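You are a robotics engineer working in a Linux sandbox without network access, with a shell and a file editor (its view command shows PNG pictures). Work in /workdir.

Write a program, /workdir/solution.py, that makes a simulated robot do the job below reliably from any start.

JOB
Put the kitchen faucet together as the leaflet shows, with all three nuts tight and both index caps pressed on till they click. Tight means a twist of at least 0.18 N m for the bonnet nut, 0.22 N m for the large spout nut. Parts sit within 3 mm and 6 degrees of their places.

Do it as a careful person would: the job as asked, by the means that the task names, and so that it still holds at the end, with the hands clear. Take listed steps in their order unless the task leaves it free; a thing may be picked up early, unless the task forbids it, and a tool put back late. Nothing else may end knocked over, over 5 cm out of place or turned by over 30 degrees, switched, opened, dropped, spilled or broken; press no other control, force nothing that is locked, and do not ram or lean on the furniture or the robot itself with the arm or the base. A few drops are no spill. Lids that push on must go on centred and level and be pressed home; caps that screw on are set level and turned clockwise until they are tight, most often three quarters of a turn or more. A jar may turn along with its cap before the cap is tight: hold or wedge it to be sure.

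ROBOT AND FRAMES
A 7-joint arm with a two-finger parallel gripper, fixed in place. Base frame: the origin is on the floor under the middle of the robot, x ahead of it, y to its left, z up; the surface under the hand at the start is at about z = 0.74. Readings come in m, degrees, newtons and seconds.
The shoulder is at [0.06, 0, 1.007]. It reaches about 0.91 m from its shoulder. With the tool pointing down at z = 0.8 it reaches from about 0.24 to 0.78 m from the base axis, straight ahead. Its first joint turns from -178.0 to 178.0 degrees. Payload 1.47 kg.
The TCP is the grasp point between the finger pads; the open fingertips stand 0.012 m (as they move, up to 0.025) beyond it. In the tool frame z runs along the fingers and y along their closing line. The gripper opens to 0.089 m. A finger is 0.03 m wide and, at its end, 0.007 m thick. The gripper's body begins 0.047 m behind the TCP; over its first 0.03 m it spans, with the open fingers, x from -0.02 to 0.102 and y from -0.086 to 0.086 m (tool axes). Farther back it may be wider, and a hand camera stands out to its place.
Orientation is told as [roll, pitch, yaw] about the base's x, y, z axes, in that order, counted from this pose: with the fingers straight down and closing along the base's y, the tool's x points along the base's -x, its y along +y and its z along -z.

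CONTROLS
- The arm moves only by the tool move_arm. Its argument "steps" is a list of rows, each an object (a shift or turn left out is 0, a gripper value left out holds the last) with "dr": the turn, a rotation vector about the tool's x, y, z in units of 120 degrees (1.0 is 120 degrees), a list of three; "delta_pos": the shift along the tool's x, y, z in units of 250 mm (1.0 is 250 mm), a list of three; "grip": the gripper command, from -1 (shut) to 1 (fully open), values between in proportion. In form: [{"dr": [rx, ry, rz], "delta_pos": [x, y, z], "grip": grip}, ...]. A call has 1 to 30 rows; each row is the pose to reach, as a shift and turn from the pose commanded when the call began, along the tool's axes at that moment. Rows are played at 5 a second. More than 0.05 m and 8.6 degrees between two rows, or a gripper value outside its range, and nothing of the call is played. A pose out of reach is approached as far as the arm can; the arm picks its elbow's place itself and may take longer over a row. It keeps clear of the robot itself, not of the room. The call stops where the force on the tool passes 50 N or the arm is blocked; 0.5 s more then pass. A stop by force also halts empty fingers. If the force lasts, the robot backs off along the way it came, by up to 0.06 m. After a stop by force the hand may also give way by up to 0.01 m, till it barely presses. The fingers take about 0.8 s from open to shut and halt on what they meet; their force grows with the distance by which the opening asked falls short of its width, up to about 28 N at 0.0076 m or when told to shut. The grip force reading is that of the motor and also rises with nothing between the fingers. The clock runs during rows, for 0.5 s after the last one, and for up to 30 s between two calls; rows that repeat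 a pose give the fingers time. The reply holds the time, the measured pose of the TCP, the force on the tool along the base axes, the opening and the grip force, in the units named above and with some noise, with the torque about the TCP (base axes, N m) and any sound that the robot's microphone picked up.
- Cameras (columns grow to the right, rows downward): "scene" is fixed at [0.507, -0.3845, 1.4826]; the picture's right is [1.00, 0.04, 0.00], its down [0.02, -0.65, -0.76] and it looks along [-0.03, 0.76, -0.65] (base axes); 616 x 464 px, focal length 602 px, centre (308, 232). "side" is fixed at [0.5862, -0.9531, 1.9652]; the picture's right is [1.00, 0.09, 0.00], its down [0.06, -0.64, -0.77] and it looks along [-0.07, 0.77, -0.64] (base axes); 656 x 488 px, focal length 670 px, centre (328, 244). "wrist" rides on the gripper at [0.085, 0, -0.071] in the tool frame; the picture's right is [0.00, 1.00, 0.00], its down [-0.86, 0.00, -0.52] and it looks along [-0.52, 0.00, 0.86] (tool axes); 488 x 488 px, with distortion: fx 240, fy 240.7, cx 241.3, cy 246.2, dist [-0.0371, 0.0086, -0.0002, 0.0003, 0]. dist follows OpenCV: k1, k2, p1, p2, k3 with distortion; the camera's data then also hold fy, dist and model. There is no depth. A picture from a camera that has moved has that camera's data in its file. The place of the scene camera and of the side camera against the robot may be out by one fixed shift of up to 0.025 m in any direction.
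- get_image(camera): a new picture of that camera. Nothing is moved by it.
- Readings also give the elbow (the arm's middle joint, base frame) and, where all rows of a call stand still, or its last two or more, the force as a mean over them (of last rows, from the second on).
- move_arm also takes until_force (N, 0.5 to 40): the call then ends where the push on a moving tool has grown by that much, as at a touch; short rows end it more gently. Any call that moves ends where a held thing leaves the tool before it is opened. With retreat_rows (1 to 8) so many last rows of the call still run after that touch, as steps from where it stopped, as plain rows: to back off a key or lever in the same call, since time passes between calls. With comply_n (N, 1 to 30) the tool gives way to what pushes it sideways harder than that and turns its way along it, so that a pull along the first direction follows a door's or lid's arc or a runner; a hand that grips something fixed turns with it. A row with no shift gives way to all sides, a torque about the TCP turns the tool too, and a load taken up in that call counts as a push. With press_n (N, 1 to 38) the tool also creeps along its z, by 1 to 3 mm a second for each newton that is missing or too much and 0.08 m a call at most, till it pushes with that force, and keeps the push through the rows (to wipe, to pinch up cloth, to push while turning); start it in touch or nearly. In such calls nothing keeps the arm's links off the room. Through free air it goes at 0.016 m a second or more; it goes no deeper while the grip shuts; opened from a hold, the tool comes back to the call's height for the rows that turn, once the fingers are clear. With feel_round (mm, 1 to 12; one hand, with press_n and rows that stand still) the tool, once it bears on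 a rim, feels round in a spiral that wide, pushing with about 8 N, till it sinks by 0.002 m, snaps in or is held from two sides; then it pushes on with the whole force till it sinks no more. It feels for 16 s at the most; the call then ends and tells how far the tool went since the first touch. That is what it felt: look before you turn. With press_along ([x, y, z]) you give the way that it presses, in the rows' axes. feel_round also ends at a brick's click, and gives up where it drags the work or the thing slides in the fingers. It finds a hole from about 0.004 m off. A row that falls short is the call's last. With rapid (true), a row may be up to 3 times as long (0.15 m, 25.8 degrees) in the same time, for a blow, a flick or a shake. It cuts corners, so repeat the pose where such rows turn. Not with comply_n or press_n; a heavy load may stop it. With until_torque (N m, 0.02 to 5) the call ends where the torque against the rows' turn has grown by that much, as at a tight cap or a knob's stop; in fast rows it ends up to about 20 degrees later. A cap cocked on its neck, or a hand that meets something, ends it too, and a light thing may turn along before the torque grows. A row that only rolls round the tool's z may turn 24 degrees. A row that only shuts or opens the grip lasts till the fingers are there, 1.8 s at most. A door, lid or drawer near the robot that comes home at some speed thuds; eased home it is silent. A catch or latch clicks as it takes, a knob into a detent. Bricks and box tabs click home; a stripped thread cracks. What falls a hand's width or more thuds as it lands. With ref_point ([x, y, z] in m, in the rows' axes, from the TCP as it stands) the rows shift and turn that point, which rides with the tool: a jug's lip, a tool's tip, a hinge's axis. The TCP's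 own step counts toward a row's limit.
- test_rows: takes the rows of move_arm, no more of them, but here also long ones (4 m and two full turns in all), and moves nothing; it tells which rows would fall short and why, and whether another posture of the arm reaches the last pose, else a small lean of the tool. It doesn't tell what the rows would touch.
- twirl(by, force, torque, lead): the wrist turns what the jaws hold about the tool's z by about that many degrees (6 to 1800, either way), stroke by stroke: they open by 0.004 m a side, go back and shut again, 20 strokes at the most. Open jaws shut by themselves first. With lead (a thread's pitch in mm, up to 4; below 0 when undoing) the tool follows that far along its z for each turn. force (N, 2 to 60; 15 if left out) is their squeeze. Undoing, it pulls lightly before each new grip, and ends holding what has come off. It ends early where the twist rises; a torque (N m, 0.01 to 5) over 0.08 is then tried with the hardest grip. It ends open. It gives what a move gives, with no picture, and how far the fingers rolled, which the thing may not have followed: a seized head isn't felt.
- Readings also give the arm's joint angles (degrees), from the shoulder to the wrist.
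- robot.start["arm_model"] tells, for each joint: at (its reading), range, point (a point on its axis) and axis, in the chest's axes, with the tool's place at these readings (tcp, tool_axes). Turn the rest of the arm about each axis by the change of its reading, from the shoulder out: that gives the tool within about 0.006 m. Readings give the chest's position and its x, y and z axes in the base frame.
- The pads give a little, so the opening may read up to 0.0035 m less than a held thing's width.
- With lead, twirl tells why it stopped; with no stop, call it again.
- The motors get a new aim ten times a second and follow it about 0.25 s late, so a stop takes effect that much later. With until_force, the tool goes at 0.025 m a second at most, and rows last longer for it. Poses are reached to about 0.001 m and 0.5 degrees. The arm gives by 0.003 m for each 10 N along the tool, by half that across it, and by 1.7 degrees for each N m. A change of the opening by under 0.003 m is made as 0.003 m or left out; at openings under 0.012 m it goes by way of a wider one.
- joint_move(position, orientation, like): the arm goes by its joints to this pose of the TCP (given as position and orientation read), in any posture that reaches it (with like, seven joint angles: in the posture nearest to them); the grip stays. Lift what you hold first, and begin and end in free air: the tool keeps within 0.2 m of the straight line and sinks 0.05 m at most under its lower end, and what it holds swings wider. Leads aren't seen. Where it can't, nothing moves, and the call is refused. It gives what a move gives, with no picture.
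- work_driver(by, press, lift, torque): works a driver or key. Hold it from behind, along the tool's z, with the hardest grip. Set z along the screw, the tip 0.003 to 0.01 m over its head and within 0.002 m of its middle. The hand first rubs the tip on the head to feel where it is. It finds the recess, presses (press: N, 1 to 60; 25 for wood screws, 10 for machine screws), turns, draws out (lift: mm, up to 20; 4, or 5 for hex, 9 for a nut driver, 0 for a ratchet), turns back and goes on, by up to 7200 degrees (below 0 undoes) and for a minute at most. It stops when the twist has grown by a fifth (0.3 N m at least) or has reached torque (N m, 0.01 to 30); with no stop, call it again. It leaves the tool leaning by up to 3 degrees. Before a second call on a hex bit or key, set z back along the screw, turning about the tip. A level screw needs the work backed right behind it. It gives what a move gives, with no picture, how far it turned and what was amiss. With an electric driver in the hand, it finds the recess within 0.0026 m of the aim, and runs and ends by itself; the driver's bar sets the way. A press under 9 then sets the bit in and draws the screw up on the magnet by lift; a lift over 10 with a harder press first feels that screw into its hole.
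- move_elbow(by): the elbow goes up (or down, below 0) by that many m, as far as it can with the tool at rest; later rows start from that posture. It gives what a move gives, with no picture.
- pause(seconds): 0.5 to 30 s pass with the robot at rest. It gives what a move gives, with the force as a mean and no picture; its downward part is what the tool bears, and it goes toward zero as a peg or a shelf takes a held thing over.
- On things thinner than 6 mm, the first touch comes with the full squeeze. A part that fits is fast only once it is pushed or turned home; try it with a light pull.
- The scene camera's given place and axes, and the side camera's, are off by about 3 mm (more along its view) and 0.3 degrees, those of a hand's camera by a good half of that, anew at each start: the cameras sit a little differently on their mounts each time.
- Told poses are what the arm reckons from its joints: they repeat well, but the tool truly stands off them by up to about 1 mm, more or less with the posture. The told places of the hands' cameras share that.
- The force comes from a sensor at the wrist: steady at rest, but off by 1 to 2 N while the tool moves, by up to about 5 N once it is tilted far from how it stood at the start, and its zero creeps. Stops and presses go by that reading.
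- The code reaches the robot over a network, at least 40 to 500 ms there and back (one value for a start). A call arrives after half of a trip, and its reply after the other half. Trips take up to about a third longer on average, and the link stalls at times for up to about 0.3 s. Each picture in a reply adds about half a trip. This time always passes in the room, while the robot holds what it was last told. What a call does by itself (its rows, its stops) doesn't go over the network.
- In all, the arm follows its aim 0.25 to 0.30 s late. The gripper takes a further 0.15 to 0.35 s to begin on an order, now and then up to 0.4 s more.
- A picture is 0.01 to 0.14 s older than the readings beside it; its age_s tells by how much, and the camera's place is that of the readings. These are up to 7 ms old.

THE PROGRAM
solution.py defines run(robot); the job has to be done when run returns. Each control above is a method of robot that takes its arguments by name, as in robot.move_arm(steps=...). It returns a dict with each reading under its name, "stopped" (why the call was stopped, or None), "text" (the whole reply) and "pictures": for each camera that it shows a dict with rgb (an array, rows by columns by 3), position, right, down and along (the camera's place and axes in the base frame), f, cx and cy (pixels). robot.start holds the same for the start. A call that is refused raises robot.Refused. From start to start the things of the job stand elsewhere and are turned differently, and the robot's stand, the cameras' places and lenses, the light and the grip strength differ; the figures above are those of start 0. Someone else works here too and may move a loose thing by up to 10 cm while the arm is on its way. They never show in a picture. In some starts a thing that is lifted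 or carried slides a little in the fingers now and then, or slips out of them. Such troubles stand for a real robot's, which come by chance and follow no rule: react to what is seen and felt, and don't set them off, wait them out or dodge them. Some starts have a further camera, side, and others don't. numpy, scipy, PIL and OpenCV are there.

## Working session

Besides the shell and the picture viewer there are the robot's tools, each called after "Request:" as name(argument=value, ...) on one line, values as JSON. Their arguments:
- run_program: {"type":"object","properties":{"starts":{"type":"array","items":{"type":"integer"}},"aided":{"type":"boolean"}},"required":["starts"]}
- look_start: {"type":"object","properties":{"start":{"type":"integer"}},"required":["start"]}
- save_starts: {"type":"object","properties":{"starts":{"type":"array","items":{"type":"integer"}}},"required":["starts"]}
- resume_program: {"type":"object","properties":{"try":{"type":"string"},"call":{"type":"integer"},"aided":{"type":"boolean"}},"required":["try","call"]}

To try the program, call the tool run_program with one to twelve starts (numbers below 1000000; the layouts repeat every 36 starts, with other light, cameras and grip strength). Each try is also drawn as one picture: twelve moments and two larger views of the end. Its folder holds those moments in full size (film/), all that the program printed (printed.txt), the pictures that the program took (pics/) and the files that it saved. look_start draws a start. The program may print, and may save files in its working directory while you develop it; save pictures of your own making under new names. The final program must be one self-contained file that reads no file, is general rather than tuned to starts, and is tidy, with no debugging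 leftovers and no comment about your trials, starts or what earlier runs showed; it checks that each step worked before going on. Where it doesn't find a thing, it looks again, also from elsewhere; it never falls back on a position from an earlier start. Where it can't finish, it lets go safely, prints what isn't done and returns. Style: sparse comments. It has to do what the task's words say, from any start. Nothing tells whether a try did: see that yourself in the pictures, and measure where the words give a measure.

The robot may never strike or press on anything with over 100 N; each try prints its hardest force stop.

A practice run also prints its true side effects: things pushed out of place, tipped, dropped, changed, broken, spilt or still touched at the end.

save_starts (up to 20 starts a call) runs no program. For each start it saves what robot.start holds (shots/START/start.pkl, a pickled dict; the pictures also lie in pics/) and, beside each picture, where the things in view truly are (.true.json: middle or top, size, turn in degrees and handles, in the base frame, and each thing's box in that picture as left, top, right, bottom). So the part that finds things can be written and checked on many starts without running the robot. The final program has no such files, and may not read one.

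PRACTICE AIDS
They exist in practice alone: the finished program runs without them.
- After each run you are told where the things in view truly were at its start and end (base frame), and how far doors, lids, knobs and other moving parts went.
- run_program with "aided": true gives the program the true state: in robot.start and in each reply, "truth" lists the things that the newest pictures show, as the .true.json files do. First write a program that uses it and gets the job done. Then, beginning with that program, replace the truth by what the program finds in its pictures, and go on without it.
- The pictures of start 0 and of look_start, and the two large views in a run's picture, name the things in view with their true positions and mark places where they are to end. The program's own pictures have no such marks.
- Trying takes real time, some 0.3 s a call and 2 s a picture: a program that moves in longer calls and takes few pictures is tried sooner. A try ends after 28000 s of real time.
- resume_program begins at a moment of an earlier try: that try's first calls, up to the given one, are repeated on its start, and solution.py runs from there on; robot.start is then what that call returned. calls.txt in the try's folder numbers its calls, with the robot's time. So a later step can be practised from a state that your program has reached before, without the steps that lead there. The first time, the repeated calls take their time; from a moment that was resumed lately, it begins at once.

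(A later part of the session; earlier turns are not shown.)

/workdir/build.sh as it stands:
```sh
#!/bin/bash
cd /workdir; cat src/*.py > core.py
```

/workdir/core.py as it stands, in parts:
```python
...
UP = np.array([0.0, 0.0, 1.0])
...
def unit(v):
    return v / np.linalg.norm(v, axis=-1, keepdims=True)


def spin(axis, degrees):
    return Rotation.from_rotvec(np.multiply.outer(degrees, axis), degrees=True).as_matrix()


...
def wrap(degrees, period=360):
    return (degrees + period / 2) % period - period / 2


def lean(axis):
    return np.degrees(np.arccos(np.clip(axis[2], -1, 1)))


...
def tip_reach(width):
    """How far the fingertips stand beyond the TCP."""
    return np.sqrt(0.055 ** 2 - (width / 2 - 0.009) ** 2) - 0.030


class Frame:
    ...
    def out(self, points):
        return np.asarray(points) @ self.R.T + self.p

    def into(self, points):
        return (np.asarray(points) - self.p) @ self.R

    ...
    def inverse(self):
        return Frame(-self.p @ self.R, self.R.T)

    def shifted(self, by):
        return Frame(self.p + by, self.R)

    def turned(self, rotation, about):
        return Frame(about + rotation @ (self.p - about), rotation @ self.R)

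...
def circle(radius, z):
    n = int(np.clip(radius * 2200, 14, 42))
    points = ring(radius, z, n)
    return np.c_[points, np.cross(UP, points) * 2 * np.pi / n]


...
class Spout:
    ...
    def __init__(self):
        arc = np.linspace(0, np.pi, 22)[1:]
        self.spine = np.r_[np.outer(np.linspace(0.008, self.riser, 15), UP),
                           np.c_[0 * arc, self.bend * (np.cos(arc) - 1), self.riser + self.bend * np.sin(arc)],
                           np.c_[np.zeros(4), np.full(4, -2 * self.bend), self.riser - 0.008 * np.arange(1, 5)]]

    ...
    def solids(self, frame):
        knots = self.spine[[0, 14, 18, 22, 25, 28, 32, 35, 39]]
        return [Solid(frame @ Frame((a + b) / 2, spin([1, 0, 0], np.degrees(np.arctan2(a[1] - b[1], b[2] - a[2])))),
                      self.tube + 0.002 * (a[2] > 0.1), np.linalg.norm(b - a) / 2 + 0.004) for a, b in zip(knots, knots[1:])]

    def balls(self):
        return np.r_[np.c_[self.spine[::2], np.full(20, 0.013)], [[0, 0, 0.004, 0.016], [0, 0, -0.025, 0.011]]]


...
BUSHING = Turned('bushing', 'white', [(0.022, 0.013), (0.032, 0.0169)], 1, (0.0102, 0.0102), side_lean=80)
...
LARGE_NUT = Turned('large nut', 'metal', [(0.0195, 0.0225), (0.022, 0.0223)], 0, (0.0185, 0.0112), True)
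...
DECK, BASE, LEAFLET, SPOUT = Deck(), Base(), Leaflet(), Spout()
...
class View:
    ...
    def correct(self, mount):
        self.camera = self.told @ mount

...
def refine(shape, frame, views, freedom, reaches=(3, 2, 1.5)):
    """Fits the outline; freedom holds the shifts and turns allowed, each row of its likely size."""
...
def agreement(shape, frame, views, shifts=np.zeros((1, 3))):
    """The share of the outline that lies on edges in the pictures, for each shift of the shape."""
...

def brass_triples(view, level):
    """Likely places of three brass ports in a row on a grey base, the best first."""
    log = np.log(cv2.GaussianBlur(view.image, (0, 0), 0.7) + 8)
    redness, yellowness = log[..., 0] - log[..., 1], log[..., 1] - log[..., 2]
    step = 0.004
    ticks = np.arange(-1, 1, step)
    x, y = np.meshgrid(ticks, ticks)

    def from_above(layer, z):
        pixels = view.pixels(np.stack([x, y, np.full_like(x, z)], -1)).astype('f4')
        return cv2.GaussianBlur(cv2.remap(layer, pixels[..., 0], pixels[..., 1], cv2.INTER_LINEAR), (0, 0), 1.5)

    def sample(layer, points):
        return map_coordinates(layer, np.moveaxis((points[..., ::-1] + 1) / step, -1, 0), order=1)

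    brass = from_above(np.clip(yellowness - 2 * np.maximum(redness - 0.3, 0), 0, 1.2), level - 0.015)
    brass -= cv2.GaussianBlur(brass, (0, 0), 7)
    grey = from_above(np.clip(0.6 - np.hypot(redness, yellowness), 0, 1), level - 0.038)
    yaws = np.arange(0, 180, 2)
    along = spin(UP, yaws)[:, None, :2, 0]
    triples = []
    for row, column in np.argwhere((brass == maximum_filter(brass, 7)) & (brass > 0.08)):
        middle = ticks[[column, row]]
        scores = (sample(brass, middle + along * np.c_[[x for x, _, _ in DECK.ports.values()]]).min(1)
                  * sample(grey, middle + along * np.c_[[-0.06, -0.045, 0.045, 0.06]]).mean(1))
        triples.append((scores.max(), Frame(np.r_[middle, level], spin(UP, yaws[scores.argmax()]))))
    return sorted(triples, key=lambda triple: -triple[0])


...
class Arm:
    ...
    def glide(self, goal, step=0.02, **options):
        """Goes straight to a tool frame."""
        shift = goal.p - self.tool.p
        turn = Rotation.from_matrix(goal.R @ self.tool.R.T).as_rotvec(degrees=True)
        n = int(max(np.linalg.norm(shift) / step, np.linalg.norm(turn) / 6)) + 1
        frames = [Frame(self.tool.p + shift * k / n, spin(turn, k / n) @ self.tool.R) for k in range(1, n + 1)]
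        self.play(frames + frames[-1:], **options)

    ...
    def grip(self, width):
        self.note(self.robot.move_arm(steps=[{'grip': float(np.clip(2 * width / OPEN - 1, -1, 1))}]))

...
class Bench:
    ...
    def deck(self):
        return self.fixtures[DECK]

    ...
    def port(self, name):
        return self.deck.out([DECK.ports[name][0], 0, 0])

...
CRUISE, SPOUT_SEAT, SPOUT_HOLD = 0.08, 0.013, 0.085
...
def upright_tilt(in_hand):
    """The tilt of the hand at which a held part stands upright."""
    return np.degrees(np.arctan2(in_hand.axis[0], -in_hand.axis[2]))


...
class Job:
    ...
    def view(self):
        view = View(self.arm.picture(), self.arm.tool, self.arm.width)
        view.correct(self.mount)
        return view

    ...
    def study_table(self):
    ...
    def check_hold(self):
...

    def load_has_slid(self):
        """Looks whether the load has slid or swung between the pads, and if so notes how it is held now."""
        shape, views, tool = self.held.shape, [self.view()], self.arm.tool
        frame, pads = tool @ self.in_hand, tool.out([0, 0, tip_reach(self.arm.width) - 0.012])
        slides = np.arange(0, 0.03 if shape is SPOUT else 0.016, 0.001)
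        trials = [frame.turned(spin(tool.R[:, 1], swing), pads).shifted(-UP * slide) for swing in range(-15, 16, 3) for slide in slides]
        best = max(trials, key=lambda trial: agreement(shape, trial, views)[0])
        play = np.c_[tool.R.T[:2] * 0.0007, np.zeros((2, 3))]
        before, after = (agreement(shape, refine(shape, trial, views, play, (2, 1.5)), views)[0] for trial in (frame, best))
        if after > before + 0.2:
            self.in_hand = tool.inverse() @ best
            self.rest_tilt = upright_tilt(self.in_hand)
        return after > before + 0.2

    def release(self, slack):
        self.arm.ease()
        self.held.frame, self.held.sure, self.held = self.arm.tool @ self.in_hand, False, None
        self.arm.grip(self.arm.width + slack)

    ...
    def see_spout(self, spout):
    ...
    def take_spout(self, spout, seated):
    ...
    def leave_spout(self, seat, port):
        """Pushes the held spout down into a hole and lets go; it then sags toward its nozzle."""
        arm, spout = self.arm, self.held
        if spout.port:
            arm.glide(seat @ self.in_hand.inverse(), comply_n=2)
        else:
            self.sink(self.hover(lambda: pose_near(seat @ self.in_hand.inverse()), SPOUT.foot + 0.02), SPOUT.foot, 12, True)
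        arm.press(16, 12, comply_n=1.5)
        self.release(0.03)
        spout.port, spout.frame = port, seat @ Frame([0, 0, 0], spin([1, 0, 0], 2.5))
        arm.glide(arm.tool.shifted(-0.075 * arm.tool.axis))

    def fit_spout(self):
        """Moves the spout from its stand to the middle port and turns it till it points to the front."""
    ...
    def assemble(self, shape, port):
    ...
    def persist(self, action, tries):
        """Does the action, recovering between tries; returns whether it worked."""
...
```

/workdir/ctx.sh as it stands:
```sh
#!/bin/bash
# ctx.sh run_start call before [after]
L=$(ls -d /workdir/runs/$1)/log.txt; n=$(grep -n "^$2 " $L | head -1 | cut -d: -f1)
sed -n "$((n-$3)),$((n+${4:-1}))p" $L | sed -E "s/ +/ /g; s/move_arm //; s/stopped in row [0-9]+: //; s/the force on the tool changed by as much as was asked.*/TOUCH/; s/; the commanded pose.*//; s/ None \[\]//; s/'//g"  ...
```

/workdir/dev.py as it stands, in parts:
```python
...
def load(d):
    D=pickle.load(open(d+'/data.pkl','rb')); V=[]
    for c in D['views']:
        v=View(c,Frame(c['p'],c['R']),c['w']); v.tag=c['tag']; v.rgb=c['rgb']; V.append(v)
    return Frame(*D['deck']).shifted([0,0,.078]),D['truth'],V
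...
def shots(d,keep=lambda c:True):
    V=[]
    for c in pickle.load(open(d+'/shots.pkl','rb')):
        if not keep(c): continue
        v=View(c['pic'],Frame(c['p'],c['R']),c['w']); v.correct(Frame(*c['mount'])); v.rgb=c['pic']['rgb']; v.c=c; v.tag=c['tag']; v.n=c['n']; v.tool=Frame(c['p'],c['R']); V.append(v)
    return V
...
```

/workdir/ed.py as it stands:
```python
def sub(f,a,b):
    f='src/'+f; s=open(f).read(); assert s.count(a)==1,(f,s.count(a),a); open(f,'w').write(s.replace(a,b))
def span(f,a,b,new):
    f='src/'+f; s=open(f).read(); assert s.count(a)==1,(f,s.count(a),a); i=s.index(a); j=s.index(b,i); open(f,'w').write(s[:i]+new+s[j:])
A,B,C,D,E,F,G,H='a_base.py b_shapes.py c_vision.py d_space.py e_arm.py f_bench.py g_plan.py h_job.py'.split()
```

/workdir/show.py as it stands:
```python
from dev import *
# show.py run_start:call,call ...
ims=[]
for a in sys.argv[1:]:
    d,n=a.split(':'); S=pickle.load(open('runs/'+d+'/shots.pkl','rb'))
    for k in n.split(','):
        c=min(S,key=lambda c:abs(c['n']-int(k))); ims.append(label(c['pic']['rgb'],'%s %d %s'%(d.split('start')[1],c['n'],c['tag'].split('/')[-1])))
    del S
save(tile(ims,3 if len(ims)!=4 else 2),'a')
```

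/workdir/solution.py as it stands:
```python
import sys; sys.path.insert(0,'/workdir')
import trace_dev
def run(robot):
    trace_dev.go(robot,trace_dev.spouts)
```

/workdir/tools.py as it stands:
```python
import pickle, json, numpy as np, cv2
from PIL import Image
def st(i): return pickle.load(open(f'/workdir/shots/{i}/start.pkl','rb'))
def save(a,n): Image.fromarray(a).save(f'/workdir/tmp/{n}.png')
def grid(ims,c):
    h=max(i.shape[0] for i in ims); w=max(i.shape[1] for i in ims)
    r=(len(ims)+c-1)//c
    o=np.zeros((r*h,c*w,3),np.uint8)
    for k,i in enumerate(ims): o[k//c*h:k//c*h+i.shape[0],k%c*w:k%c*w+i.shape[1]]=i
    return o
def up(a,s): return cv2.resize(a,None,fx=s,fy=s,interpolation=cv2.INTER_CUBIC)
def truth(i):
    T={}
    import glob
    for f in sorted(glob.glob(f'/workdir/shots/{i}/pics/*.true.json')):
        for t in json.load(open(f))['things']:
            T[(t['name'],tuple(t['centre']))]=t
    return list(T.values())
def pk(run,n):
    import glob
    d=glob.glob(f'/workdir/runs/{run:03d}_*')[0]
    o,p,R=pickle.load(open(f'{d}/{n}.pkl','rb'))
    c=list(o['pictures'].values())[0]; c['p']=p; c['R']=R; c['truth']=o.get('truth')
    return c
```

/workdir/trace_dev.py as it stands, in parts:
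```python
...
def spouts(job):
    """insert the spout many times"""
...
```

View /workdir/tmp/a.png

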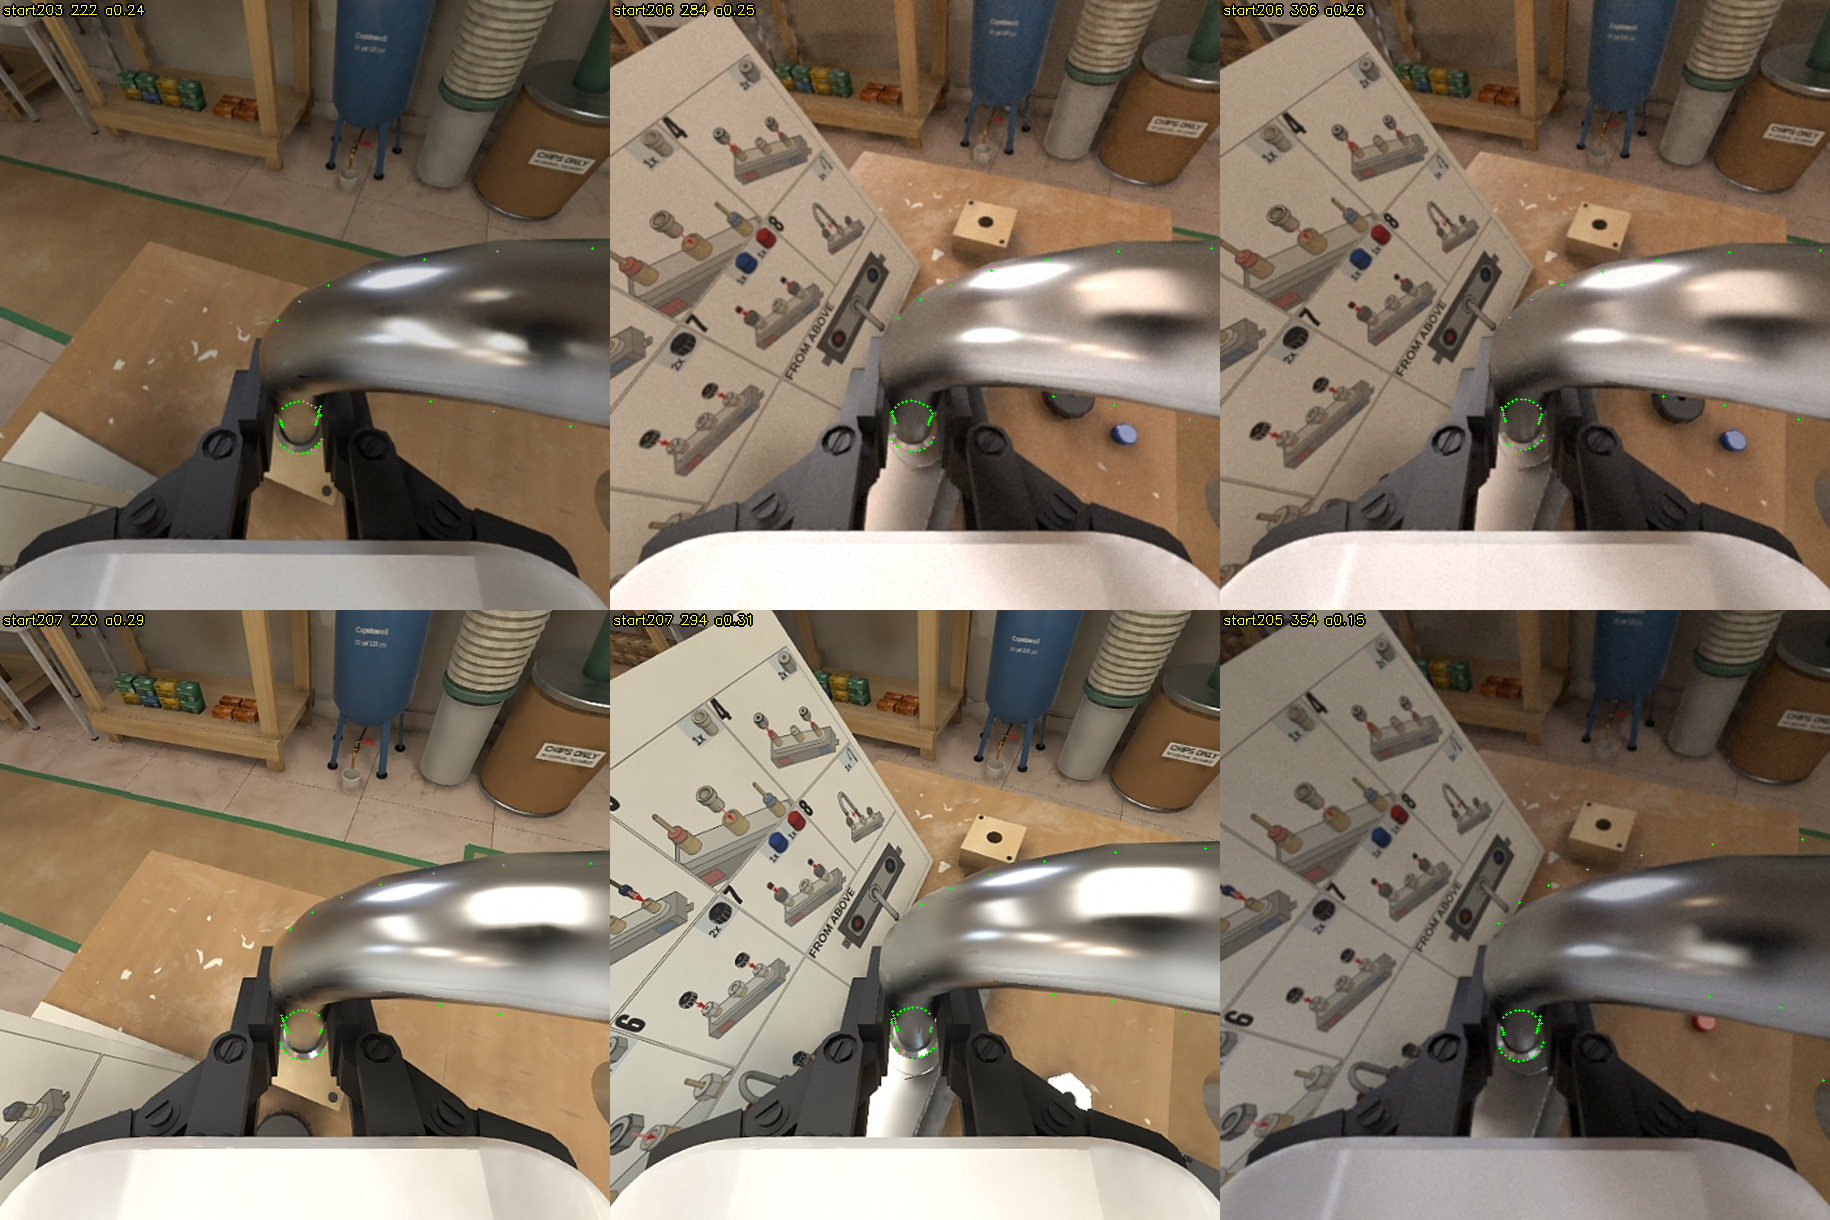

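```bash
cd /workdir && cat > t70.py <<'E'
from dev import *
D=[]
for f in sorted(glob.glob('runs/0*/shots.pkl')):
    S=pickle.load(open(f,'rb'))
    for s in S:
        if s.get('held')=='spout' and s['truth']:
            T=[t for t in s['truth'] if 'goose' in t['name']]
            if T: s=dict(s,run=f[5:-10],truth=T[0]); D.append(s)
    del S
pickle.dump(D,open('tmp/spouts.pkl','wb')); print(len(D))
E
python3 t70.py; cat > t71.py <<'E'
from dev import *
D=pickle.load(open('tmp/spouts.pkl','rb')); print(D[0]['truth'])
for s in D:
    tool=Frame(s['p'],s['R']); fr=tool@Frame(*s['in_hand']); T=s['truth']
    d=np.array(T['centre'])-fr.out([0,-.0565,.0732]); ah=unit(tool.axis*[1,1,0]); 
    print(s['run'],s['n'],'ahead %.0f side %.0f z %.0f'%(d@ah*1e3,d@tool.R[:,1]*1e3,d[2]*1e3),'tilt',T['tilt'],'/%.0f'%lean(fr.axis),'yaw %.0f'%wrap(T['yaw']-fr.yaw),'w%.1f'%(s['w']*1e3),'foot %.0f'%((T['foot_top_z'][0]-fr.p[2])*1e3),sep=' ')
E
python3 t71.py | cut -c1-200 | awk 'NR==1 || 1' | head -150
```

```text
128
{'name': 'gooseneck spout', 'centre': [0.538, 0.324, 0.961], 'size': [0.03, 0.138, 0.218], 'yaw': -44.0, 'tilt': 0, 'foot_top_z': [0.852, 1.07]}
018_start44 1183 ahead 2 side -1 z 2 tilt 0 /0 yaw 1 w19.1 foot -33
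018_start47 1366 ahead 2 side -2 z 3 tilt 0 /0 yaw 1 w19.5 foot -33
019_start39 696 ahead -1 side -3 z 4 tilt 0 /0 yaw -1 w19.7 foot -31
019_start43 692 ahead 1 side -3 z 5 tilt 1 /1 yaw 0 w19.5 foot -31
019_start45 744 ahead 4 side -1 z 2 tilt 0 /0 yaw 1 w19.6 foot -33
019_start46 682 ahead 2 side -2 z 4 tilt 0 /0 yaw -1 w19.6 foot -32
019_start49 663 ahead 1 side -3 z 2 tilt 1 /0 yaw 1 w19.6 foot -35
019_start50 669 ahead -3 side -2 z 5 tilt 1 /0 yaw -2 w19.1 foot -32
019_start51 699 ahead -1 side -3 z 5 tilt 0 /0 yaw 0 w19.6 foot -31
019_start52 660 ahead -3 side -3 z -8 tilt 1 /0 yaw -2 w19.2 foot -44
020_start19 673 ahead 2 side -3 z 4 tilt 2 /2 yaw -0 w19.6 foot -36
020_start19 678 ahead 2 side -4 z 3 tilt 0 /0 yaw 0 w19.6 foot -32
020_start20 684 ahead 2 side -3 z 3 tilt 1 /2 yaw 0 w19.6 foot -35
020_start20 689 ahead 2 side -4 z 4 tilt 0 /0 yaw 1 w19.6 foot -32
020_start21 658 ahead 3 side -2 z 1 tilt 0 /0 yaw 2 w19.2 foot -35
020_start21 662 ahead 2 side -3 z 1 tilt 0 /0 yaw 2 w19.2 foot -35
020_start24 671 ahead -1 side -1 z 5 tilt 1 /1 yaw 0 w19.6 foot -33
020_start24 676 ahead -2 side -1 z 5 tilt 0 /0 yaw 0 w19.6 foot -30
020_start25 682 ahead -1 side -3 z 5 tilt 2 /2 yaw -0 w19.5 foot -36
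020_start25 688 ahead -1 side -2 z 5 tilt 0 /0 yaw -1 w19.5 foot -31
020_start26 691 ahead 0 side -1 z 3 tilt 3 /3 yaw 1 w19.6 foot -39
020_start26 697 ahead 0 side -2 z 4 tilt 1 /0 yaw 1 w19.2 foot -31
020_start28 692 ahead 2 side -4 z 4 tilt 2 /2 yaw 0 w19.6 foot -36
020_start28 697 ahead 2 side -3 z 4 tilt 0 /0 yaw 0 w19.6 foot -32
024_start101 668 ahead 2 side -4 z 4 tilt 2 /2 yaw -0 w19.5 foot -36
024_start101 672 ahead 2 side -5 z 3 tilt 0 /0 yaw 0 w19.5 foot -32
024_start102 703 ahead 3 side -1 z 2 tilt 2 /2 yaw 1 w19.6 foot -39
024_start102 709 ahead 3 side -2 z 3 tilt 0 /0 yaw 1 w19.6 foot -33
024_start104 695 ahead 1 side 3 z 3 tilt 2 /2 yaw 0 w19.5 foot -36
024_start104 700 ahead 0 side 3 z 3 tilt 0 /0 yaw -0 w19.5 foot -33
024_start104 702 ahead 0 side 3 z 14 tilt 2 /0 yaw -0 w19.5 foot -24
024_start105 794 ahead 2 side -3 z 2 tilt 2 /2 yaw 1 w19.5 foot -38
024_start105 800 ahead 2 side -3 z 1 tilt 0 /0 yaw 0 w19.5 foot -35
024_start106 689 ahead 1 side 0 z 4 tilt 1 /1 yaw -0 w19.6 foot -34
024_start106 695 ahead 1 side 1 z 3 tilt 1 /0 yaw -0 w19.6 foot -33
024_start112 721 ahead 4 side 0 z 2 tilt 1 /1 yaw 1 w19.2 foot -33
024_start112 726 ahead 2 side -0 z 5 tilt 1 /0 yaw 2 w19.2 foot -32
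024_start113 741 ahead -2 side -2 z 4 tilt 2 /2 yaw 0 w19.4 foot -36
024_start113 746 ahead -2 side -2 z 3 tilt 0 /0 yaw 0 w19.4 foot -32
024_start116 695 ahead 0 side -3 z 3 tilt 3 /3 yaw 2 w19.2 foot -40
024_start116 700 ahead -0 side -2 z 3 tilt 1 /0 yaw 1 w19.2 foot -33
024_start116 702 ahead 0 side -2 z 7 tilt 1 /0 yaw 1 w19.2 foot -30
024_start125 671 ahead 1 side -4 z 3 tilt 2 /2 yaw -0 w19.5 foot -36
024_start125 676 ahead 2 side -3 z 3 tilt 0 /0 yaw -0 w19.5 foot -34
024_start130 737 ahead 1 side -4 z 3 tilt 2 /2 yaw -0 w19.6 foot -37
024_start130 742 ahead 0 side -4 z 2 tilt 0 /0 yaw -0 w19.6 foot -34
028_start202 717 ahead -2 side -3 z 3 tilt 2 /2 yaw -1 w19.2 foot -37
028_start202 722 ahead -2 side -4 z 3 tilt 0 /0 yaw -1 w19.2 foot -33
028_start203 827 ahead 5 side -2 z -10 tilt 2 /2 yaw 4 w20.3 foot -50
028_start203 832 ahead 5 side -2 z -11 tilt 1 /0 yaw 4 w20.3 foot -47
028_start203 851 ahead 2 side -2 z -7 tilt 7 /0 yaw 2 w19.1 foot -46
028_start203 855 ahead 2 side -2 z 7 tilt 2 /0 yaw 3 w19.1 foot -31
028_start203 892 ahead 3 side -3 z 3 tilt 2 /2 yaw 0 w19.5 foot -37
028_start203 896 ahead 3 side -4 z 3 tilt 0 /0 yaw 1 w19.5 foot -33
028_start203 898 ahead 2 side -3 z 8 tilt 3 /0 yaw 1 w19.5 foot -30
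028_start204 709 ahead -1 side -3 z 4 tilt 2 /2 yaw -0 w19.6 foot -36
028_start204 714 ahead -2 side -4 z 4 tilt 0 /0 yaw -0 w19.6 foot -33
028_start205 710 ahead -1 side -2 z 1 tilt 1 /2 yaw -1 w19.5 foot -38
028_start205 714 ahead -2 side -3 z 1 tilt 1 /0 yaw -2 w19.5 foot -35
028_start205 716 ahead -3 side -2 z 18 tilt 5 /0 yaw -1 w19.5 foot -20
028_start206 691 ahead 2 side -1 z 3 tilt 2 /2 yaw -0 w19.6 foot -37
028_start206 697 ahead 1 side -2 z 20 tilt 6 /0 yaw -0 w19.6 foot -21
028_start207 821 ahead 3 side -3 z 4 tilt 2 /1 yaw 1 w19.2 foot -35
028_start207 826 ahead 2 side -3 z 3 tilt 0 /0 yaw 1 w19.2 foot -33
028_start208 749 ahead -1 side -1 z 2 tilt 1 /1 yaw 1 w19.6 foot -36
028_start208 753 ahead -0 side -1 z 5 tilt 1 /0 yaw 0 w19.6 foot -31
028_start209 776 ahead -1 side -2 z 3 tilt 2 /2 yaw -0 w19.5 foot -37
028_start209 781 ahead -1 side -2 z 3 tilt 0 /0 yaw -1 w19.5 foot -34
028_start210 686 ahead 3 side -2 z 3 tilt 2 /2 yaw 1 w19.6 foot -37
028_start210 690 ahead 2 side -2 z 4 tilt 0 /0 yaw 0 w19.6 foot -33
028_start211 711 ahead -0 side -3 z 2 tilt 3 /3 yaw 1 w19.6 foot -39
028_start211 717 ahead 0 side -3 z 2 tilt 0 /0 yaw 0 w19.6 foot -33
028_start212 683 ahead -0 side 2 z 2 tilt 2 /2 yaw -2 w19.2 foot -37
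028_start212 687 ahead 1 side 2 z 3 tilt 0 /0 yaw -2 w19.2 foot -33
028_start213 845 ahead 2 side -3 z 3 tilt 2 /1 yaw -1 w19.6 foot -36
028_start213 851 ahead 2 side -4 z 3 tilt 0 /0 yaw -0 w19.6 foot -33
031_start203 222 ahead 2 side -3 z 4 tilt 1 /2 yaw 1 w19.5 foot -35
031_start203 227 ahead 2 side -3 z 7 tilt 9 /0 yaw 0 w19.5 foot -33
031_start205 235 ahead -3 side -3 z 3 tilt 2 /2 yaw -2 w19.2 foot -37
031_start205 239 ahead -2 side -3 z 3 tilt 0 /0 yaw -2 w19.2 foot -33
031_start205 262 ahead -0 side -2 z 2 tilt 4 /4 yaw 0 w19.5 foot -41
031_start205 264 ahead -0 side -3 z 3 tilt 1 /1 yaw 0 w19.5 foot -33
031_start205 284 ahead -0 side -3 z 3 tilt 4 /4 yaw -1 w19.5 foot -42
031_start205 287 ahead 0 side -2 z 2 tilt 0 /0 yaw 0 w19.5 foot -34
031_start205 308 ahead 1 side -2 z 3 tilt 7 /7 yaw 1 w19.5 foot -48
031_start205 311 ahead -0 side -2 z 3 tilt 0 /0 yaw 1 w19.5 foot -33
031_start205 332 ahead -0 side -2 z 3 tilt 4 /4 yaw 0 w19.5 foot -41
031_start205 334 ahead -1 side -3 z 3 tilt 0 /0 yaw 0 w19.5 foot -34
031_start205 354 ahead -1 side -2 z 3 tilt 5 /5 yaw 1 w19.5 foot -42
031_start205 356 ahead -2 side -3 z 9 tilt 1 /0 yaw -0 w19.5 foot -28
031_start205 377 ahead -1 side -3 z 2 tilt 4 /4 yaw -0 w19.5 foot -43
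031_start205 380 ahead 0 side -2 z 2 tilt 0 /0 yaw -0 w19.5 foot -34
031_start205 401 ahead -0 side -2 z 2 tilt 6 /6 yaw 0 w19.5 foot -45
031_start205 403 ahead -1 side -3 z 3 tilt 0 /0 yaw 0 w19.5 foot -33
031_start205 423 ahead -1 side -3 z 3 tilt 5 /5 yaw -0 w19.5 foot -43
031_start205 425 ahead -0 side -3 z 3 tilt 0 /0 yaw -1 w19.5 foot -33
031_start205 446 ahead -0 side -3 z 3 tilt 5 /5 yaw -0 w19.5 foot -45
031_start205 449 ahead -1 side -2 z 3 tilt 0 /0 yaw -0 w19.5 foot -34
031_start205 469 ahead -1 side -3 z 4 tilt 4 /4 yaw -0 w19.5 foot -41
031_start205 472 ahead -2 side -3 z 3 tilt 0 /0 yaw -0 w19.5 foot -32
031_start205 493 ahead -0 side -3 z 2 tilt 4 /5 yaw 0 w19.5 foot -43
031_start205 495 ahead -0 side -2 z 3 tilt 0 /0 yaw -0 w19.5 foot -33
031_start205 514 ahead -0 side -3 z 3 tilt 4 /5 yaw -0 w19.5 foot -43
031_start205 517 ahead -1 side -3 z 3 tilt 0 /0 yaw 0 w19.5 foot -33
031_start205 539 ahead -1 side -2 z 2 tilt 2 /2 yaw -1 w19.5 foot -38
031_start205 541 ahead -1 side -3 z 8 tilt 1 /0 yaw 0 w19.5 foot -28
031_start205 561 ahead -1 side -3 z 3 tilt 7 /7 yaw -0 w19.5 foot -47
031_start205 564 ahead -1 side -3 z 2 tilt 0 /0 yaw 0 w19.5 foot -34
031_start205 585 ahead -0 side -2 z 3 tilt 3 /3 yaw 1 w19.2 foot -39
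031_start205 587 ahead 0 side -2 z 2 tilt 0 /0 yaw 1 w19.2 foot -33
031_start206 210 ahead 2 side -1 z 3 tilt 3 /3 yaw -0 w19.6 foot -38
031_start206 215 ahead 1 side 0 z 2 tilt 0 /0 yaw -0 w19.6 foot -34
031_start206 237 ahead 3 side -1 z 3 tilt 5 /5 yaw -0 w19.6 foot -43
031_start206 240 ahead 2 side -1 z 2 tilt 0 /0 yaw 1 w19.6 foot -33
031_start206 261 ahead 2 side -1 z 4 tilt 4 /4 yaw -1 w19.6 foot -41
031_start206 264 ahead 2 side -1 z 3 tilt 0 /0 yaw -0 w19.6 foot -33
031_start206 284 ahead 2 side -1 z 3 tilt 4 /4 yaw 0 w19.6 foot -42
031_start206 286 ahead 2 side -1 z 12 tilt 3 /0 yaw 0 w19.6 foot -25
031_start206 306 ahead 2 side -1 z 4 tilt 4 /4 yaw -0 w19.6 foot -41
031_start206 308 ahead 9 side -0 z 4 tilt 11 /0 yaw 5 w19.2 foot -36
031_start207 220 ahead 4 side -2 z 3 tilt 3 /3 yaw 3 w19.2 foot -38
031_start207 225 ahead 4 side -3 z 13 tilt 3 /0 yaw 2 w19.2 foot -24
031_start207 247 ahead 2 side -2 z 4 tilt 5 /5 yaw 0 w19.6 foot -42
031_start207 250 ahead 2 side -3 z 5 tilt 0 /0 yaw -0 w19.6 foot -32
031_start207 271 ahead 2 side -3 z 4 tilt 5 /5 yaw -1 w19.6 foot -43
031_start207 273 ahead 2 side -3 z 3 tilt 0 /0 yaw 0 w19.6 foot -33
031_start207 294 ahead 2 side -2 z 4 tilt 3 /3 yaw 0 w19.6 foot -38
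031_start207 296 ahead 3 side -2 z 11 tilt 13 /0 yaw -0 w19.6 foot -30
```

```bash
cd /workdir && cat > t72.py <<'E'
from dev import *
D=pickle.load(open('tmp/spouts.pkl','rb'))
class Dense(Spout):
    def outline(self, eye):
        spine=np.array([np.interp(np.linspace(0,39,157),np.arange(40),c) for c in self.spine.T]).T
        steps = np.gradient(spine, axis=0)
        out = unit(np.cross(steps, spine - eye)) * self.tube
        rim = circle(self.flange, 0.003)
        return np.r_[np.c_[spine + out, steps], np.c_[spine - out, steps], rim[rim[:, :2] @ eye[:2] > -0.0005]]
S=Dense(); first={}
for s in D:
    tool=Frame(s['p'],s['R']); T=s['truth']; v=View(s['pic'],tool,s['w']); v.correct(Frame(*s['mount']))
    if s['run'] not in first or s['n']-first[s['run']][0]>12: first[s['run']]=(s['n'],Frame(*s['in_hand']))
    fr=tool@first[s['run']][1]
    d=np.array(T['centre'])-fr.out([0,-.0565,.0762]); pads=tool.out([0,0,tip_reach(s['w'])-.017]); y=tool.R[:,1]
    free=np.array([np.r_[fr.axis*.004,0,0,0],np.r_[np.cross(y,fr.p-pads),y]*.02,np.r_[0,0,0,fr.axis*.05],np.r_[np.cross(y,fr.axis)*.001,0,0,0]])
    fits=[refine(S,fr.shifted(-fr.axis*sl),[v],free,(16,10,5,3,2)) for sl in np.arange(0,.041,.008)]
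    sc=[agreement(S,f,[v])[0] for f in fits]; b=fits[int(np.argmax(sc))]; q=fr.into(b.out(UP*.085))-UP*.085
    print(s['run'],s['n'],'true z %.0f'%(d[2]*1e3),'fit z %.0f'%(q[2]*1e3),'swing %.1f'%np.degrees(Rotation.from_matrix(b.R@fr.R.T).as_rotvec()@y),'yaw %.0f/%.0f'%(wrap(b.yaw-fr.yaw),wrap(T['yaw']-fr.yaw)),np.round(sc,2), '<<<' if abs(d[2]-q[2])>.005 else '')
E
python3 t72.py > tmp/o.txt; grep -c . tmp/o.txt; grep -E "<<<|start203|start52" tmp/o.txt; shuf -n 14 --random-source=core.py tmp/o.txt
```

```text
128
019_start52 660 true z -11 fit z -11 swing 2.2 yaw 2/-2 [0.32 0.53 0.55 0.52 0.51 0.27] 
028_start203 827 true z -13 fit z -14 swing 0.7 yaw 4/4 [0.44 0.59 0.58 0.24 0.24 0.27] 
028_start203 832 true z -14 fit z -15 swing 1.1 yaw 4/4 [0.4  0.66 0.62 0.27 0.33 0.29] 
028_start203 851 true z -10 fit z -37 swing -1.0 yaw 6/2 [0.33 0.23 0.32 0.32 0.37 0.39] <<<
028_start203 855 true z -9 fit z -34 swing -2.2 yaw 7/3 [0.27 0.31 0.27 0.33 0.39 0.38] <<<
028_start203 892 true z 0 fit z -0 swing -0.5 yaw -1/0 [0.64 0.44 0.3  0.33 0.32 0.31] 
028_start203 896 true z 0 fit z 1 swing 1.0 yaw 0/1 [0.63 0.29 0.35 0.28 0.28 0.25] 
028_start203 898 true z 1 fit z 1 swing 1.0 yaw 1/1 [0.64 0.28 0.41 0.32 0.29 0.19] 
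028_start208 753 true z -1 fit z -10 swing -0.7 yaw 1/0 [0.65 0.66 0.29 0.32 0.3  0.34] <<<
031_start203 222 true z 1 fit z 1 swing 1.1 yaw 1/1 [0.62 0.45 0.37 0.28 0.29 0.27] 
031_start203 227 true z 0 fit z 1 swing 1.2 yaw 1/0 [0.68 0.51 0.24 0.35 0.33 0.31] 
031_start206 308 true z -9 fit z -27 swing 1.2 yaw 5/5 [0.25 0.21 0.22 0.35 0.25 0.32] <<<
024_start106 695 true z -0 fit z -1 swing 0.6 yaw 0/-0 [0.63 0.55 0.21 0.27 0.25 0.25] 
024_start112 721 true z -1 fit z 0 swing 1.1 yaw 3/1 [0.79 0.78 0.34 0.35 0.32 0.3 ] 
024_start112 726 true z -1 fit z 1 swing 1.1 yaw 3/2 [0.78 0.66 0.39 0.32 0.31 0.33] 
028_start210 686 true z -0 fit z 1 swing 0.6 yaw 1/1 [0.68 0.56 0.32 0.23 0.29 0.3 ] 
031_start206 308 true z -9 fit z -27 swing 1.2 yaw 5/5 [0.25 0.21 0.22 0.35 0.25 0.32] <<<
031_start207 220 true z -0 fit z 1 swing 1.4 yaw 2/3 [0.74 0.57 0.31 0.4  0.39 0.32] 
031_start205 564 true z -1 fit z -1 swing 1.3 yaw 1/0 [0.62 0.53 0.27 0.27 0.27 0.23] 
019_start50 669 true z 2 fit z 3 swing 0.4 yaw -3/-2 [0.69 0.51 0.24 0.23 0.22 0.39] 
031_start206 286 true z -0 fit z -0 swing 1.0 yaw 1/0 [0.65 0.51 0.37 0.32 0.32 0.44] 
019_start49 663 true z -1 fit z -1 swing -0.7 yaw -0/1 [0.72 0.65 0.31 0.3  0.29 0.23] 
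031_start206 306 true z 1 fit z 1 swing 0.9 yaw -0/-0 [0.68 0.38 0.37 0.34 0.32 0.31] 
031_start206 237 true z -0 fit z -0 swing 0.9 yaw 1/-0 [0.7  0.32 0.35 0.34 0.33 0.41] 
031_start207 296 true z 0 fit z 1 swing 0.8 yaw -0/0 [0.7  0.39 0.42 0.36 0.36 0.4 ] 
024_start130 742 true z -1 fit z -1 swing -0.4 yaw 0/-0 [0.65 0.59 0.28 0.26 0.27 0.31] 
```

```bash
cd /workdir && cat > /tmp/e3.py <<'E'
from ed import *
span(B,"        arc = np.linspace(0, np.pi, 22)[1:]","    def outline(self, eye):\n        steps = np.gradient",'''        arc = np.linspace(0, np.pi, 85)[1:]
        self.spine = np.r_[np.outer(np.linspace(0.008, self.riser, 57), UP),
                           np.c_[0 * arc, self.bend * (np.cos(arc) - 1), self.riser + self.bend * np.sin(arc)],
                           np.c_[np.zeros(16), np.full(16, -2 * self.bend), self.riser - 0.002 * np.arange(1, 17)]]

''')
sub(B,"knots = self.spine[[0, 14, 18, 22, 25, 28, 32, 35, 39]]","knots = self.spine[[0, 56, 72, 88, 100, 112, 128, 140, 156]]")
sub(B,"np.c_[self.spine[::2], np.full(20, 0.013)]","np.c_[self.spine[::8], np.full(20, 0.013)]")
span(H,"    def load_has_slid(self):","    def release(self, slack):",'''    def load_has_slid(self):
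        """Looks whether the load has slid between the pads, and if so notes how it is held now."""
        shape, views, tool = self.held.shape, [self.view()], self.arm.tool
        frame, pads = tool @ self.in_hand, tool.out([0, 0, tip_reach(self.arm.width) - 0.012])
        slid = slid_spout(frame, views, tool, pads) if shape is SPOUT else slid_part(shape, frame, views, tool, pads)
        if slid:
            self.in_hand = tool.inverse() @ slid
            self.rest_tilt = upright_tilt(self.in_hand)
        return bool(slid)

''')
sub(C,"def brass_triples(view, level):",'''def slid_part(shape, frame, views, tool, pads):
    """The frame of a held part if it has slid or swung away from the one given, else None."""
    trials = [frame.turned(spin(tool.R[:, 1], swing), pads).shifted(-UP * slide)
              for swing in range(-15, 16, 3) for slide in np.arange(0, 0.016, 0.001)]
    best = max(trials, key=lambda trial: agreement(shape, trial, views)[0])
    play = np.c_[tool.R.T[:2] * 0.0007, np.zeros((2, 3))]
    before, after = (agreement(shape, refine(shape, trial, views, play, (2, 1.5)), views)[0] for trial in (frame, best))
    return best if after > before + 0.2 else None


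def slid_spout(frame, views, tool, pads):
    """The same for the spout, which slides along its riser; its bend is so near the camera that each trial is refined."""
    pivot, riser = tool.R[:, 1], frame.axis
    play = [np.r_[riser * 0.004, 0, 0, 0], np.r_[np.cross(pivot, frame.p - pads), pivot] * 0.02, np.r_[0, 0, 0, riser * 0.05],
            np.r_[np.cross(pivot, riser) * 0.001, 0, 0, 0]]
    fits = [refine(SPOUT, frame.shifted(-riser * slide), views, play, (16, 10, 5, 3, 2)) for slide in np.arange(0, 0.041, 0.008)]
    scores = [agreement(SPOUT, fit, views)[0] + 0.08 * (fit is fits[0]) for fit in fits]
    slide = (frame.p - fits[np.argmax(scores)].p) @ riser
    return frame.shifted(-riser * slide) if max(scores) > 0.5 and slide > 0.006 else None


def brass_triples(view, level):''')
sub(H,"SPOUT.foot + 0.02), SPOUT.foot, 12, True)","SPOUT.foot + 0.03), SPOUT.foot, 12, True)")
E
PYTHONPATH=/workdir python3 /tmp/e3.py && ./build.sh && cat > t73.py <<'E'
from dev import *
D=pickle.load(open('tmp/spouts.pkl','rb')); first={}
for s in D:
    tool=Frame(s['p'],s['R']); T=s['truth']; v=View(s['pic'],tool,s['w']); v.correct(Frame(*s['mount']))
    if s['run'] not in first or s['n']-first[s['run']][0]>12: first[s['run']]=(s['n'],Frame(*s['in_hand']))
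    fr=tool@first[s['run']][1]; d=np.array(T['centre'])-fr.out([0,-.0565,.0762])
    r=slid_spout(fr,[v],tool,tool.out([0,0,tip_reach(s['w'])-.012]))
    if r or d[2]<-.005: print(s['run'],s['n'],round(d[2]*1e3),r and round((r.p-fr.p)[2]*1e3),T['tilt'])
E
python3 t73.py; for a in "028_start204 278" "028_start207 738" "028_start213 738"; do ./ctx.sh $a 9 1 | cut -c1-150; done; python3 show.py 028_start204:272,278 028_start207:734,738 028_start213:734,738
```

```text
019_start52 660 -11 -34 1
028_start203 827 -13 -14 2
028_start203 832 -14 -15 1
028_start203 851 -10 None 7
028_start203 855 -9 None 2
031_start206 308 -9 None 11
 > pick bonnet nut cold #271 t464
272 1 {} t465.9 [0.4347 0.3644 0.9069] [ -0.1 -0.5 -150.7] F [-0.1 -0.2 -0.2] T [ 0.03 -0.02 0. ] w 0.0612
273 1 {} t467.0 [0.4399 0.3371 0.9107] [ 0.1 -0.2 -148.5] F [-0.2 0. -0.3] T [-0.01 -0.03 0.01] w 0.0612
274 7 {} t469.1 [0.5766 0.1096 0.8466] [ -0.2 -0.1 -122.5] F [ 0.3 0.7 -0.1] T [-0.09 0.04 0.01] w 0.0612
 > spot_again bonnet nut #274 t469
275 get_image {camera: wrist}
276 2 {} t470.7 [0.5769 0.1075 0.848 ] [ -0.1 -0.1 -122.7] F [0. 0.2 0. ] T [-0.02 0.01 0.01] w 0.0612
277 4 {until_force: 6} t473.6 [0.576 0.108 0.7969] [ 0.3 0.2 -122.7] F [-0.2 0.2 0. ] T [-0.03 -0.03 0.01] w 0.0612
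 > still_there bonnet nut #277 t474
278 get_image {camera: wrist}
 ! still_there the bonnet nut is not under the fingers
 > pick hot cap hot #731 t1266
732 1 {} t1267.3 [0.6475 0.3638 0.916 ] [ -0.1 -0.4 -150.1] F [-0.2 0.6 -0.1] T [-0.1 -0.02 -0.01] w 0.0425
733 1 {} t1268.4 [0.6183 0.3697 0.9109] [ 0.2 0.1 -146.4] F [-0.1 0.6 0.1] T [-0.1 0.01 0. ] w 0.0425
734 6 {} t1270.2 [0.4053 0.4266 0.8483] [ -0.2 -0.5 -114.7] F [-0.3 0.4 -0.3] T [-0.07 -0.03 0. ] w 0.0425
 > spot_again hot cap #734 t1270
735 get_image {camera: wrist}
736 2 {} t1271.8 [0.4051 0.4278 0.8483] [ -0.1 0.2 -115.2] F [-0.1 0.5 0.2] T [-0.08 -0.02 0. ] w 0.0425
737 4 {until_force: 6} t1275.0 [0.4063 0.4278 0.7905] [ -0.1 0.2 -115.2] F [ 0. 0.6 -0.1] T [-0.1 -0.01 0. ] w 0.0425
 > still_there hot cap #737 t1275
738 get_image {camera: wrist}
 ! still_there the hot cap is not under the fingers
 > fetch knob cold #732 t1258
 > pick knob cold #732 t1258
733 1 {} t1260.1 [0.5397 0.4009 0.9176] [ -0.1 0.2 -134.8] F [ 0.6 0.2 -0.3] T [0. 0.07 0. ] w 0.0703
734 9 {} t1262.7 [0.6008 0.0875 0.8466] [ 0.3 -0.2 -175.3] F [ 0.4 -0.1 -0.1] T [0.03 0.05 0.01] w 0.0703
 > spot_again knob #734 t1263
735 get_image {camera: wrist}
736 2 {} t1264.4 [0.6028 0.0883 0.8467] [ -0.1 -0.2 -175.2] F [0.5 0.1 0. ] T [0.01 0.06 0.01] w 0.0703
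737 4 {until_force: 6} t1267.3 [0.6029 0.0879 0.7949] [ -0.2 0.2 -174.7] F [0.6 0.1 0.1] T [0.01 0.08 0.02] w 0.0703
 > still_there knob #737 t1267
738 get_image {camera: wrist}
 ! still_there the knob is not under the fingers
```

View /workdir/tmp/a.png

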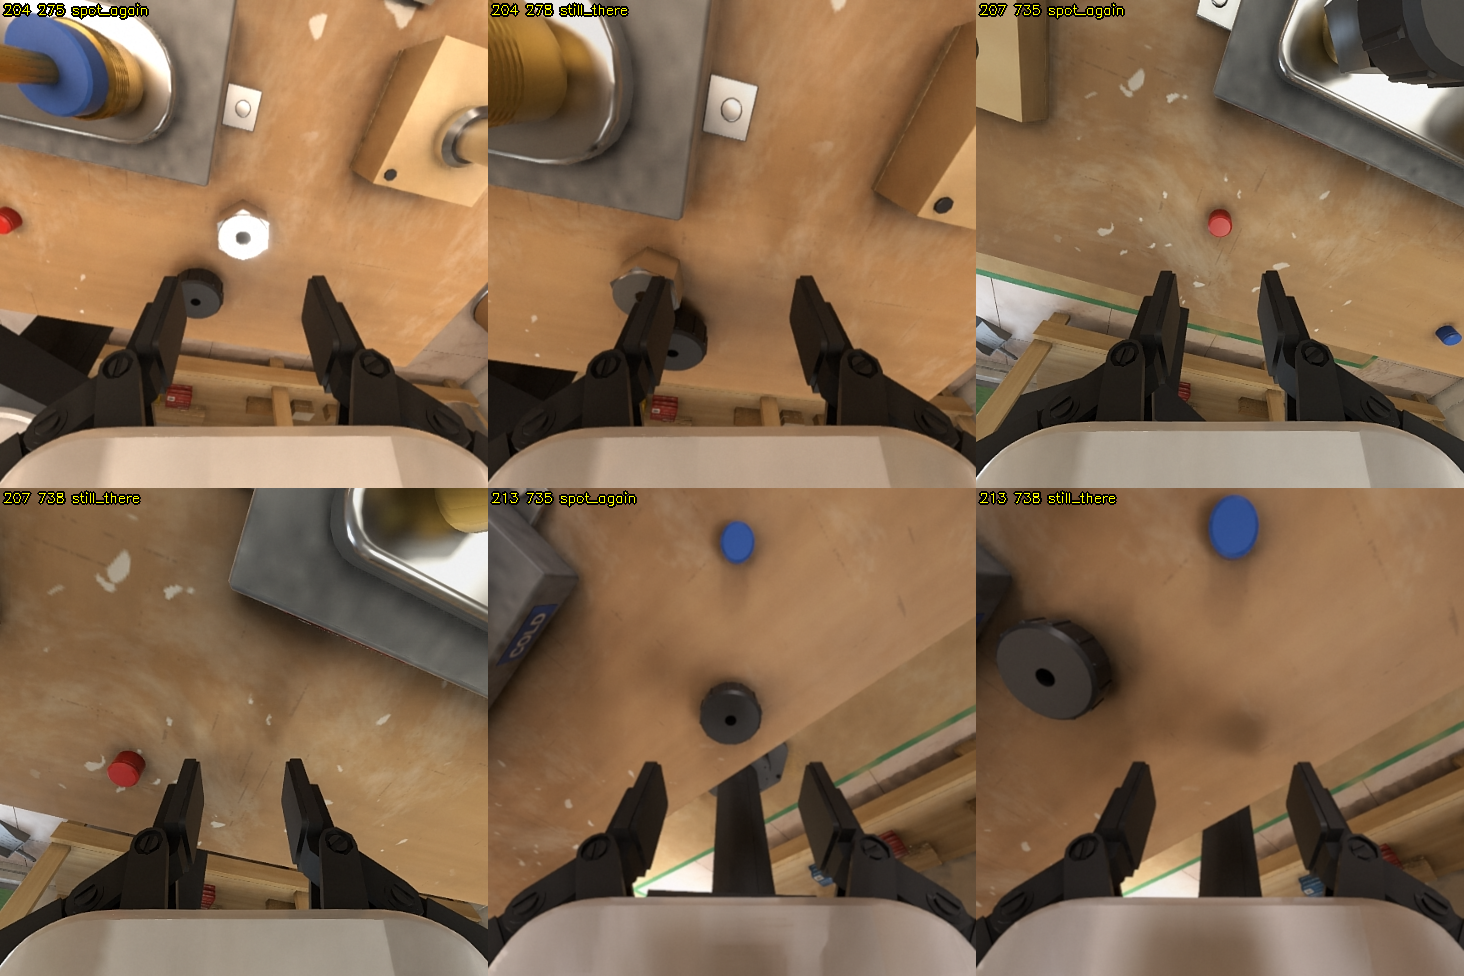

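```bash
cd /workdir && cat > /tmp/e4.py <<'E'
from ed import *
sub(C,"scores = [agreement(SPOUT, fit, views)[0] + 0.08 * (fit is fits[0]) for fit in fits]","scores = [agreement(SPOUT, fit, views)[0] - 0.05 * k ** 0.5 for k, fit in enumerate(fits)]")
sub(C,"if max(scores) > 0.5 and slide > 0.006","if max(scores) > 0.42 and slide > 0.006")
E
PYTHONPATH=/workdir python3 /tmp/e4.py && ./build.sh && python3 t73.py && cat >> trace_dev.py <<'E'

def spoutslide(job):
    """take the spout too high, as if it had slid, and insert it"""
    spy=job.robot; rng=np.random.default_rng(int(abs(spy.start['pictures']['scene']['position'][0])*1e6)); job.study_table(); B=job.bench; arm=job.arm
    for sh in (BUSHING,LARGE_NUT): job.persist(lambda:job.assemble(sh,'middle'),4)
    spout,seated=B.spout,Frame(B.port('middle')+UP*SPOUT_SEAT,B.deck.R)
    for k,slide in enumerate((0,8,16,24,32,12,0,20,28,36)):
        job.see_spout(spout); print('   sits',((spout.frame.p-seated.p)*1e3).round(1),round(wrap(spout.frame.yaw-seated.yaw),1),end=' ')
        job.take_spout(spout,seated); w=arm.width
        if slide: arm.grip(w+.006); arm.glide(arm.tool.shifted(spout.frame.axis*slide*.001),.004,until_force=5); arm.grip(0)
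        spout.port=None; print('slide',slide,'w%.1f'%(arm.width*1e3),end=' ')
        arm.glide(arm.tool.shifted(spout.frame.axis*(SPOUT.foot+.012)),.005,comply_n=1); job.check_hold(); job.load_has_slid(); n=spy.n
        job.leave_spout(seated,'middle'); print('calls',spy.n-n)
    job.fit_spout()
E
sed -i 's/trace_dev.spouts/trace_dev.spoutslide/' solution.py
```

```text
019_start52 660 -11 -10 1
028_start203 827 -13 -14 2
028_start203 832 -14 -15 1
028_start203 851 -10 None 7
028_start203 855 -9 None 2
031_start206 308 -9 None 11
```

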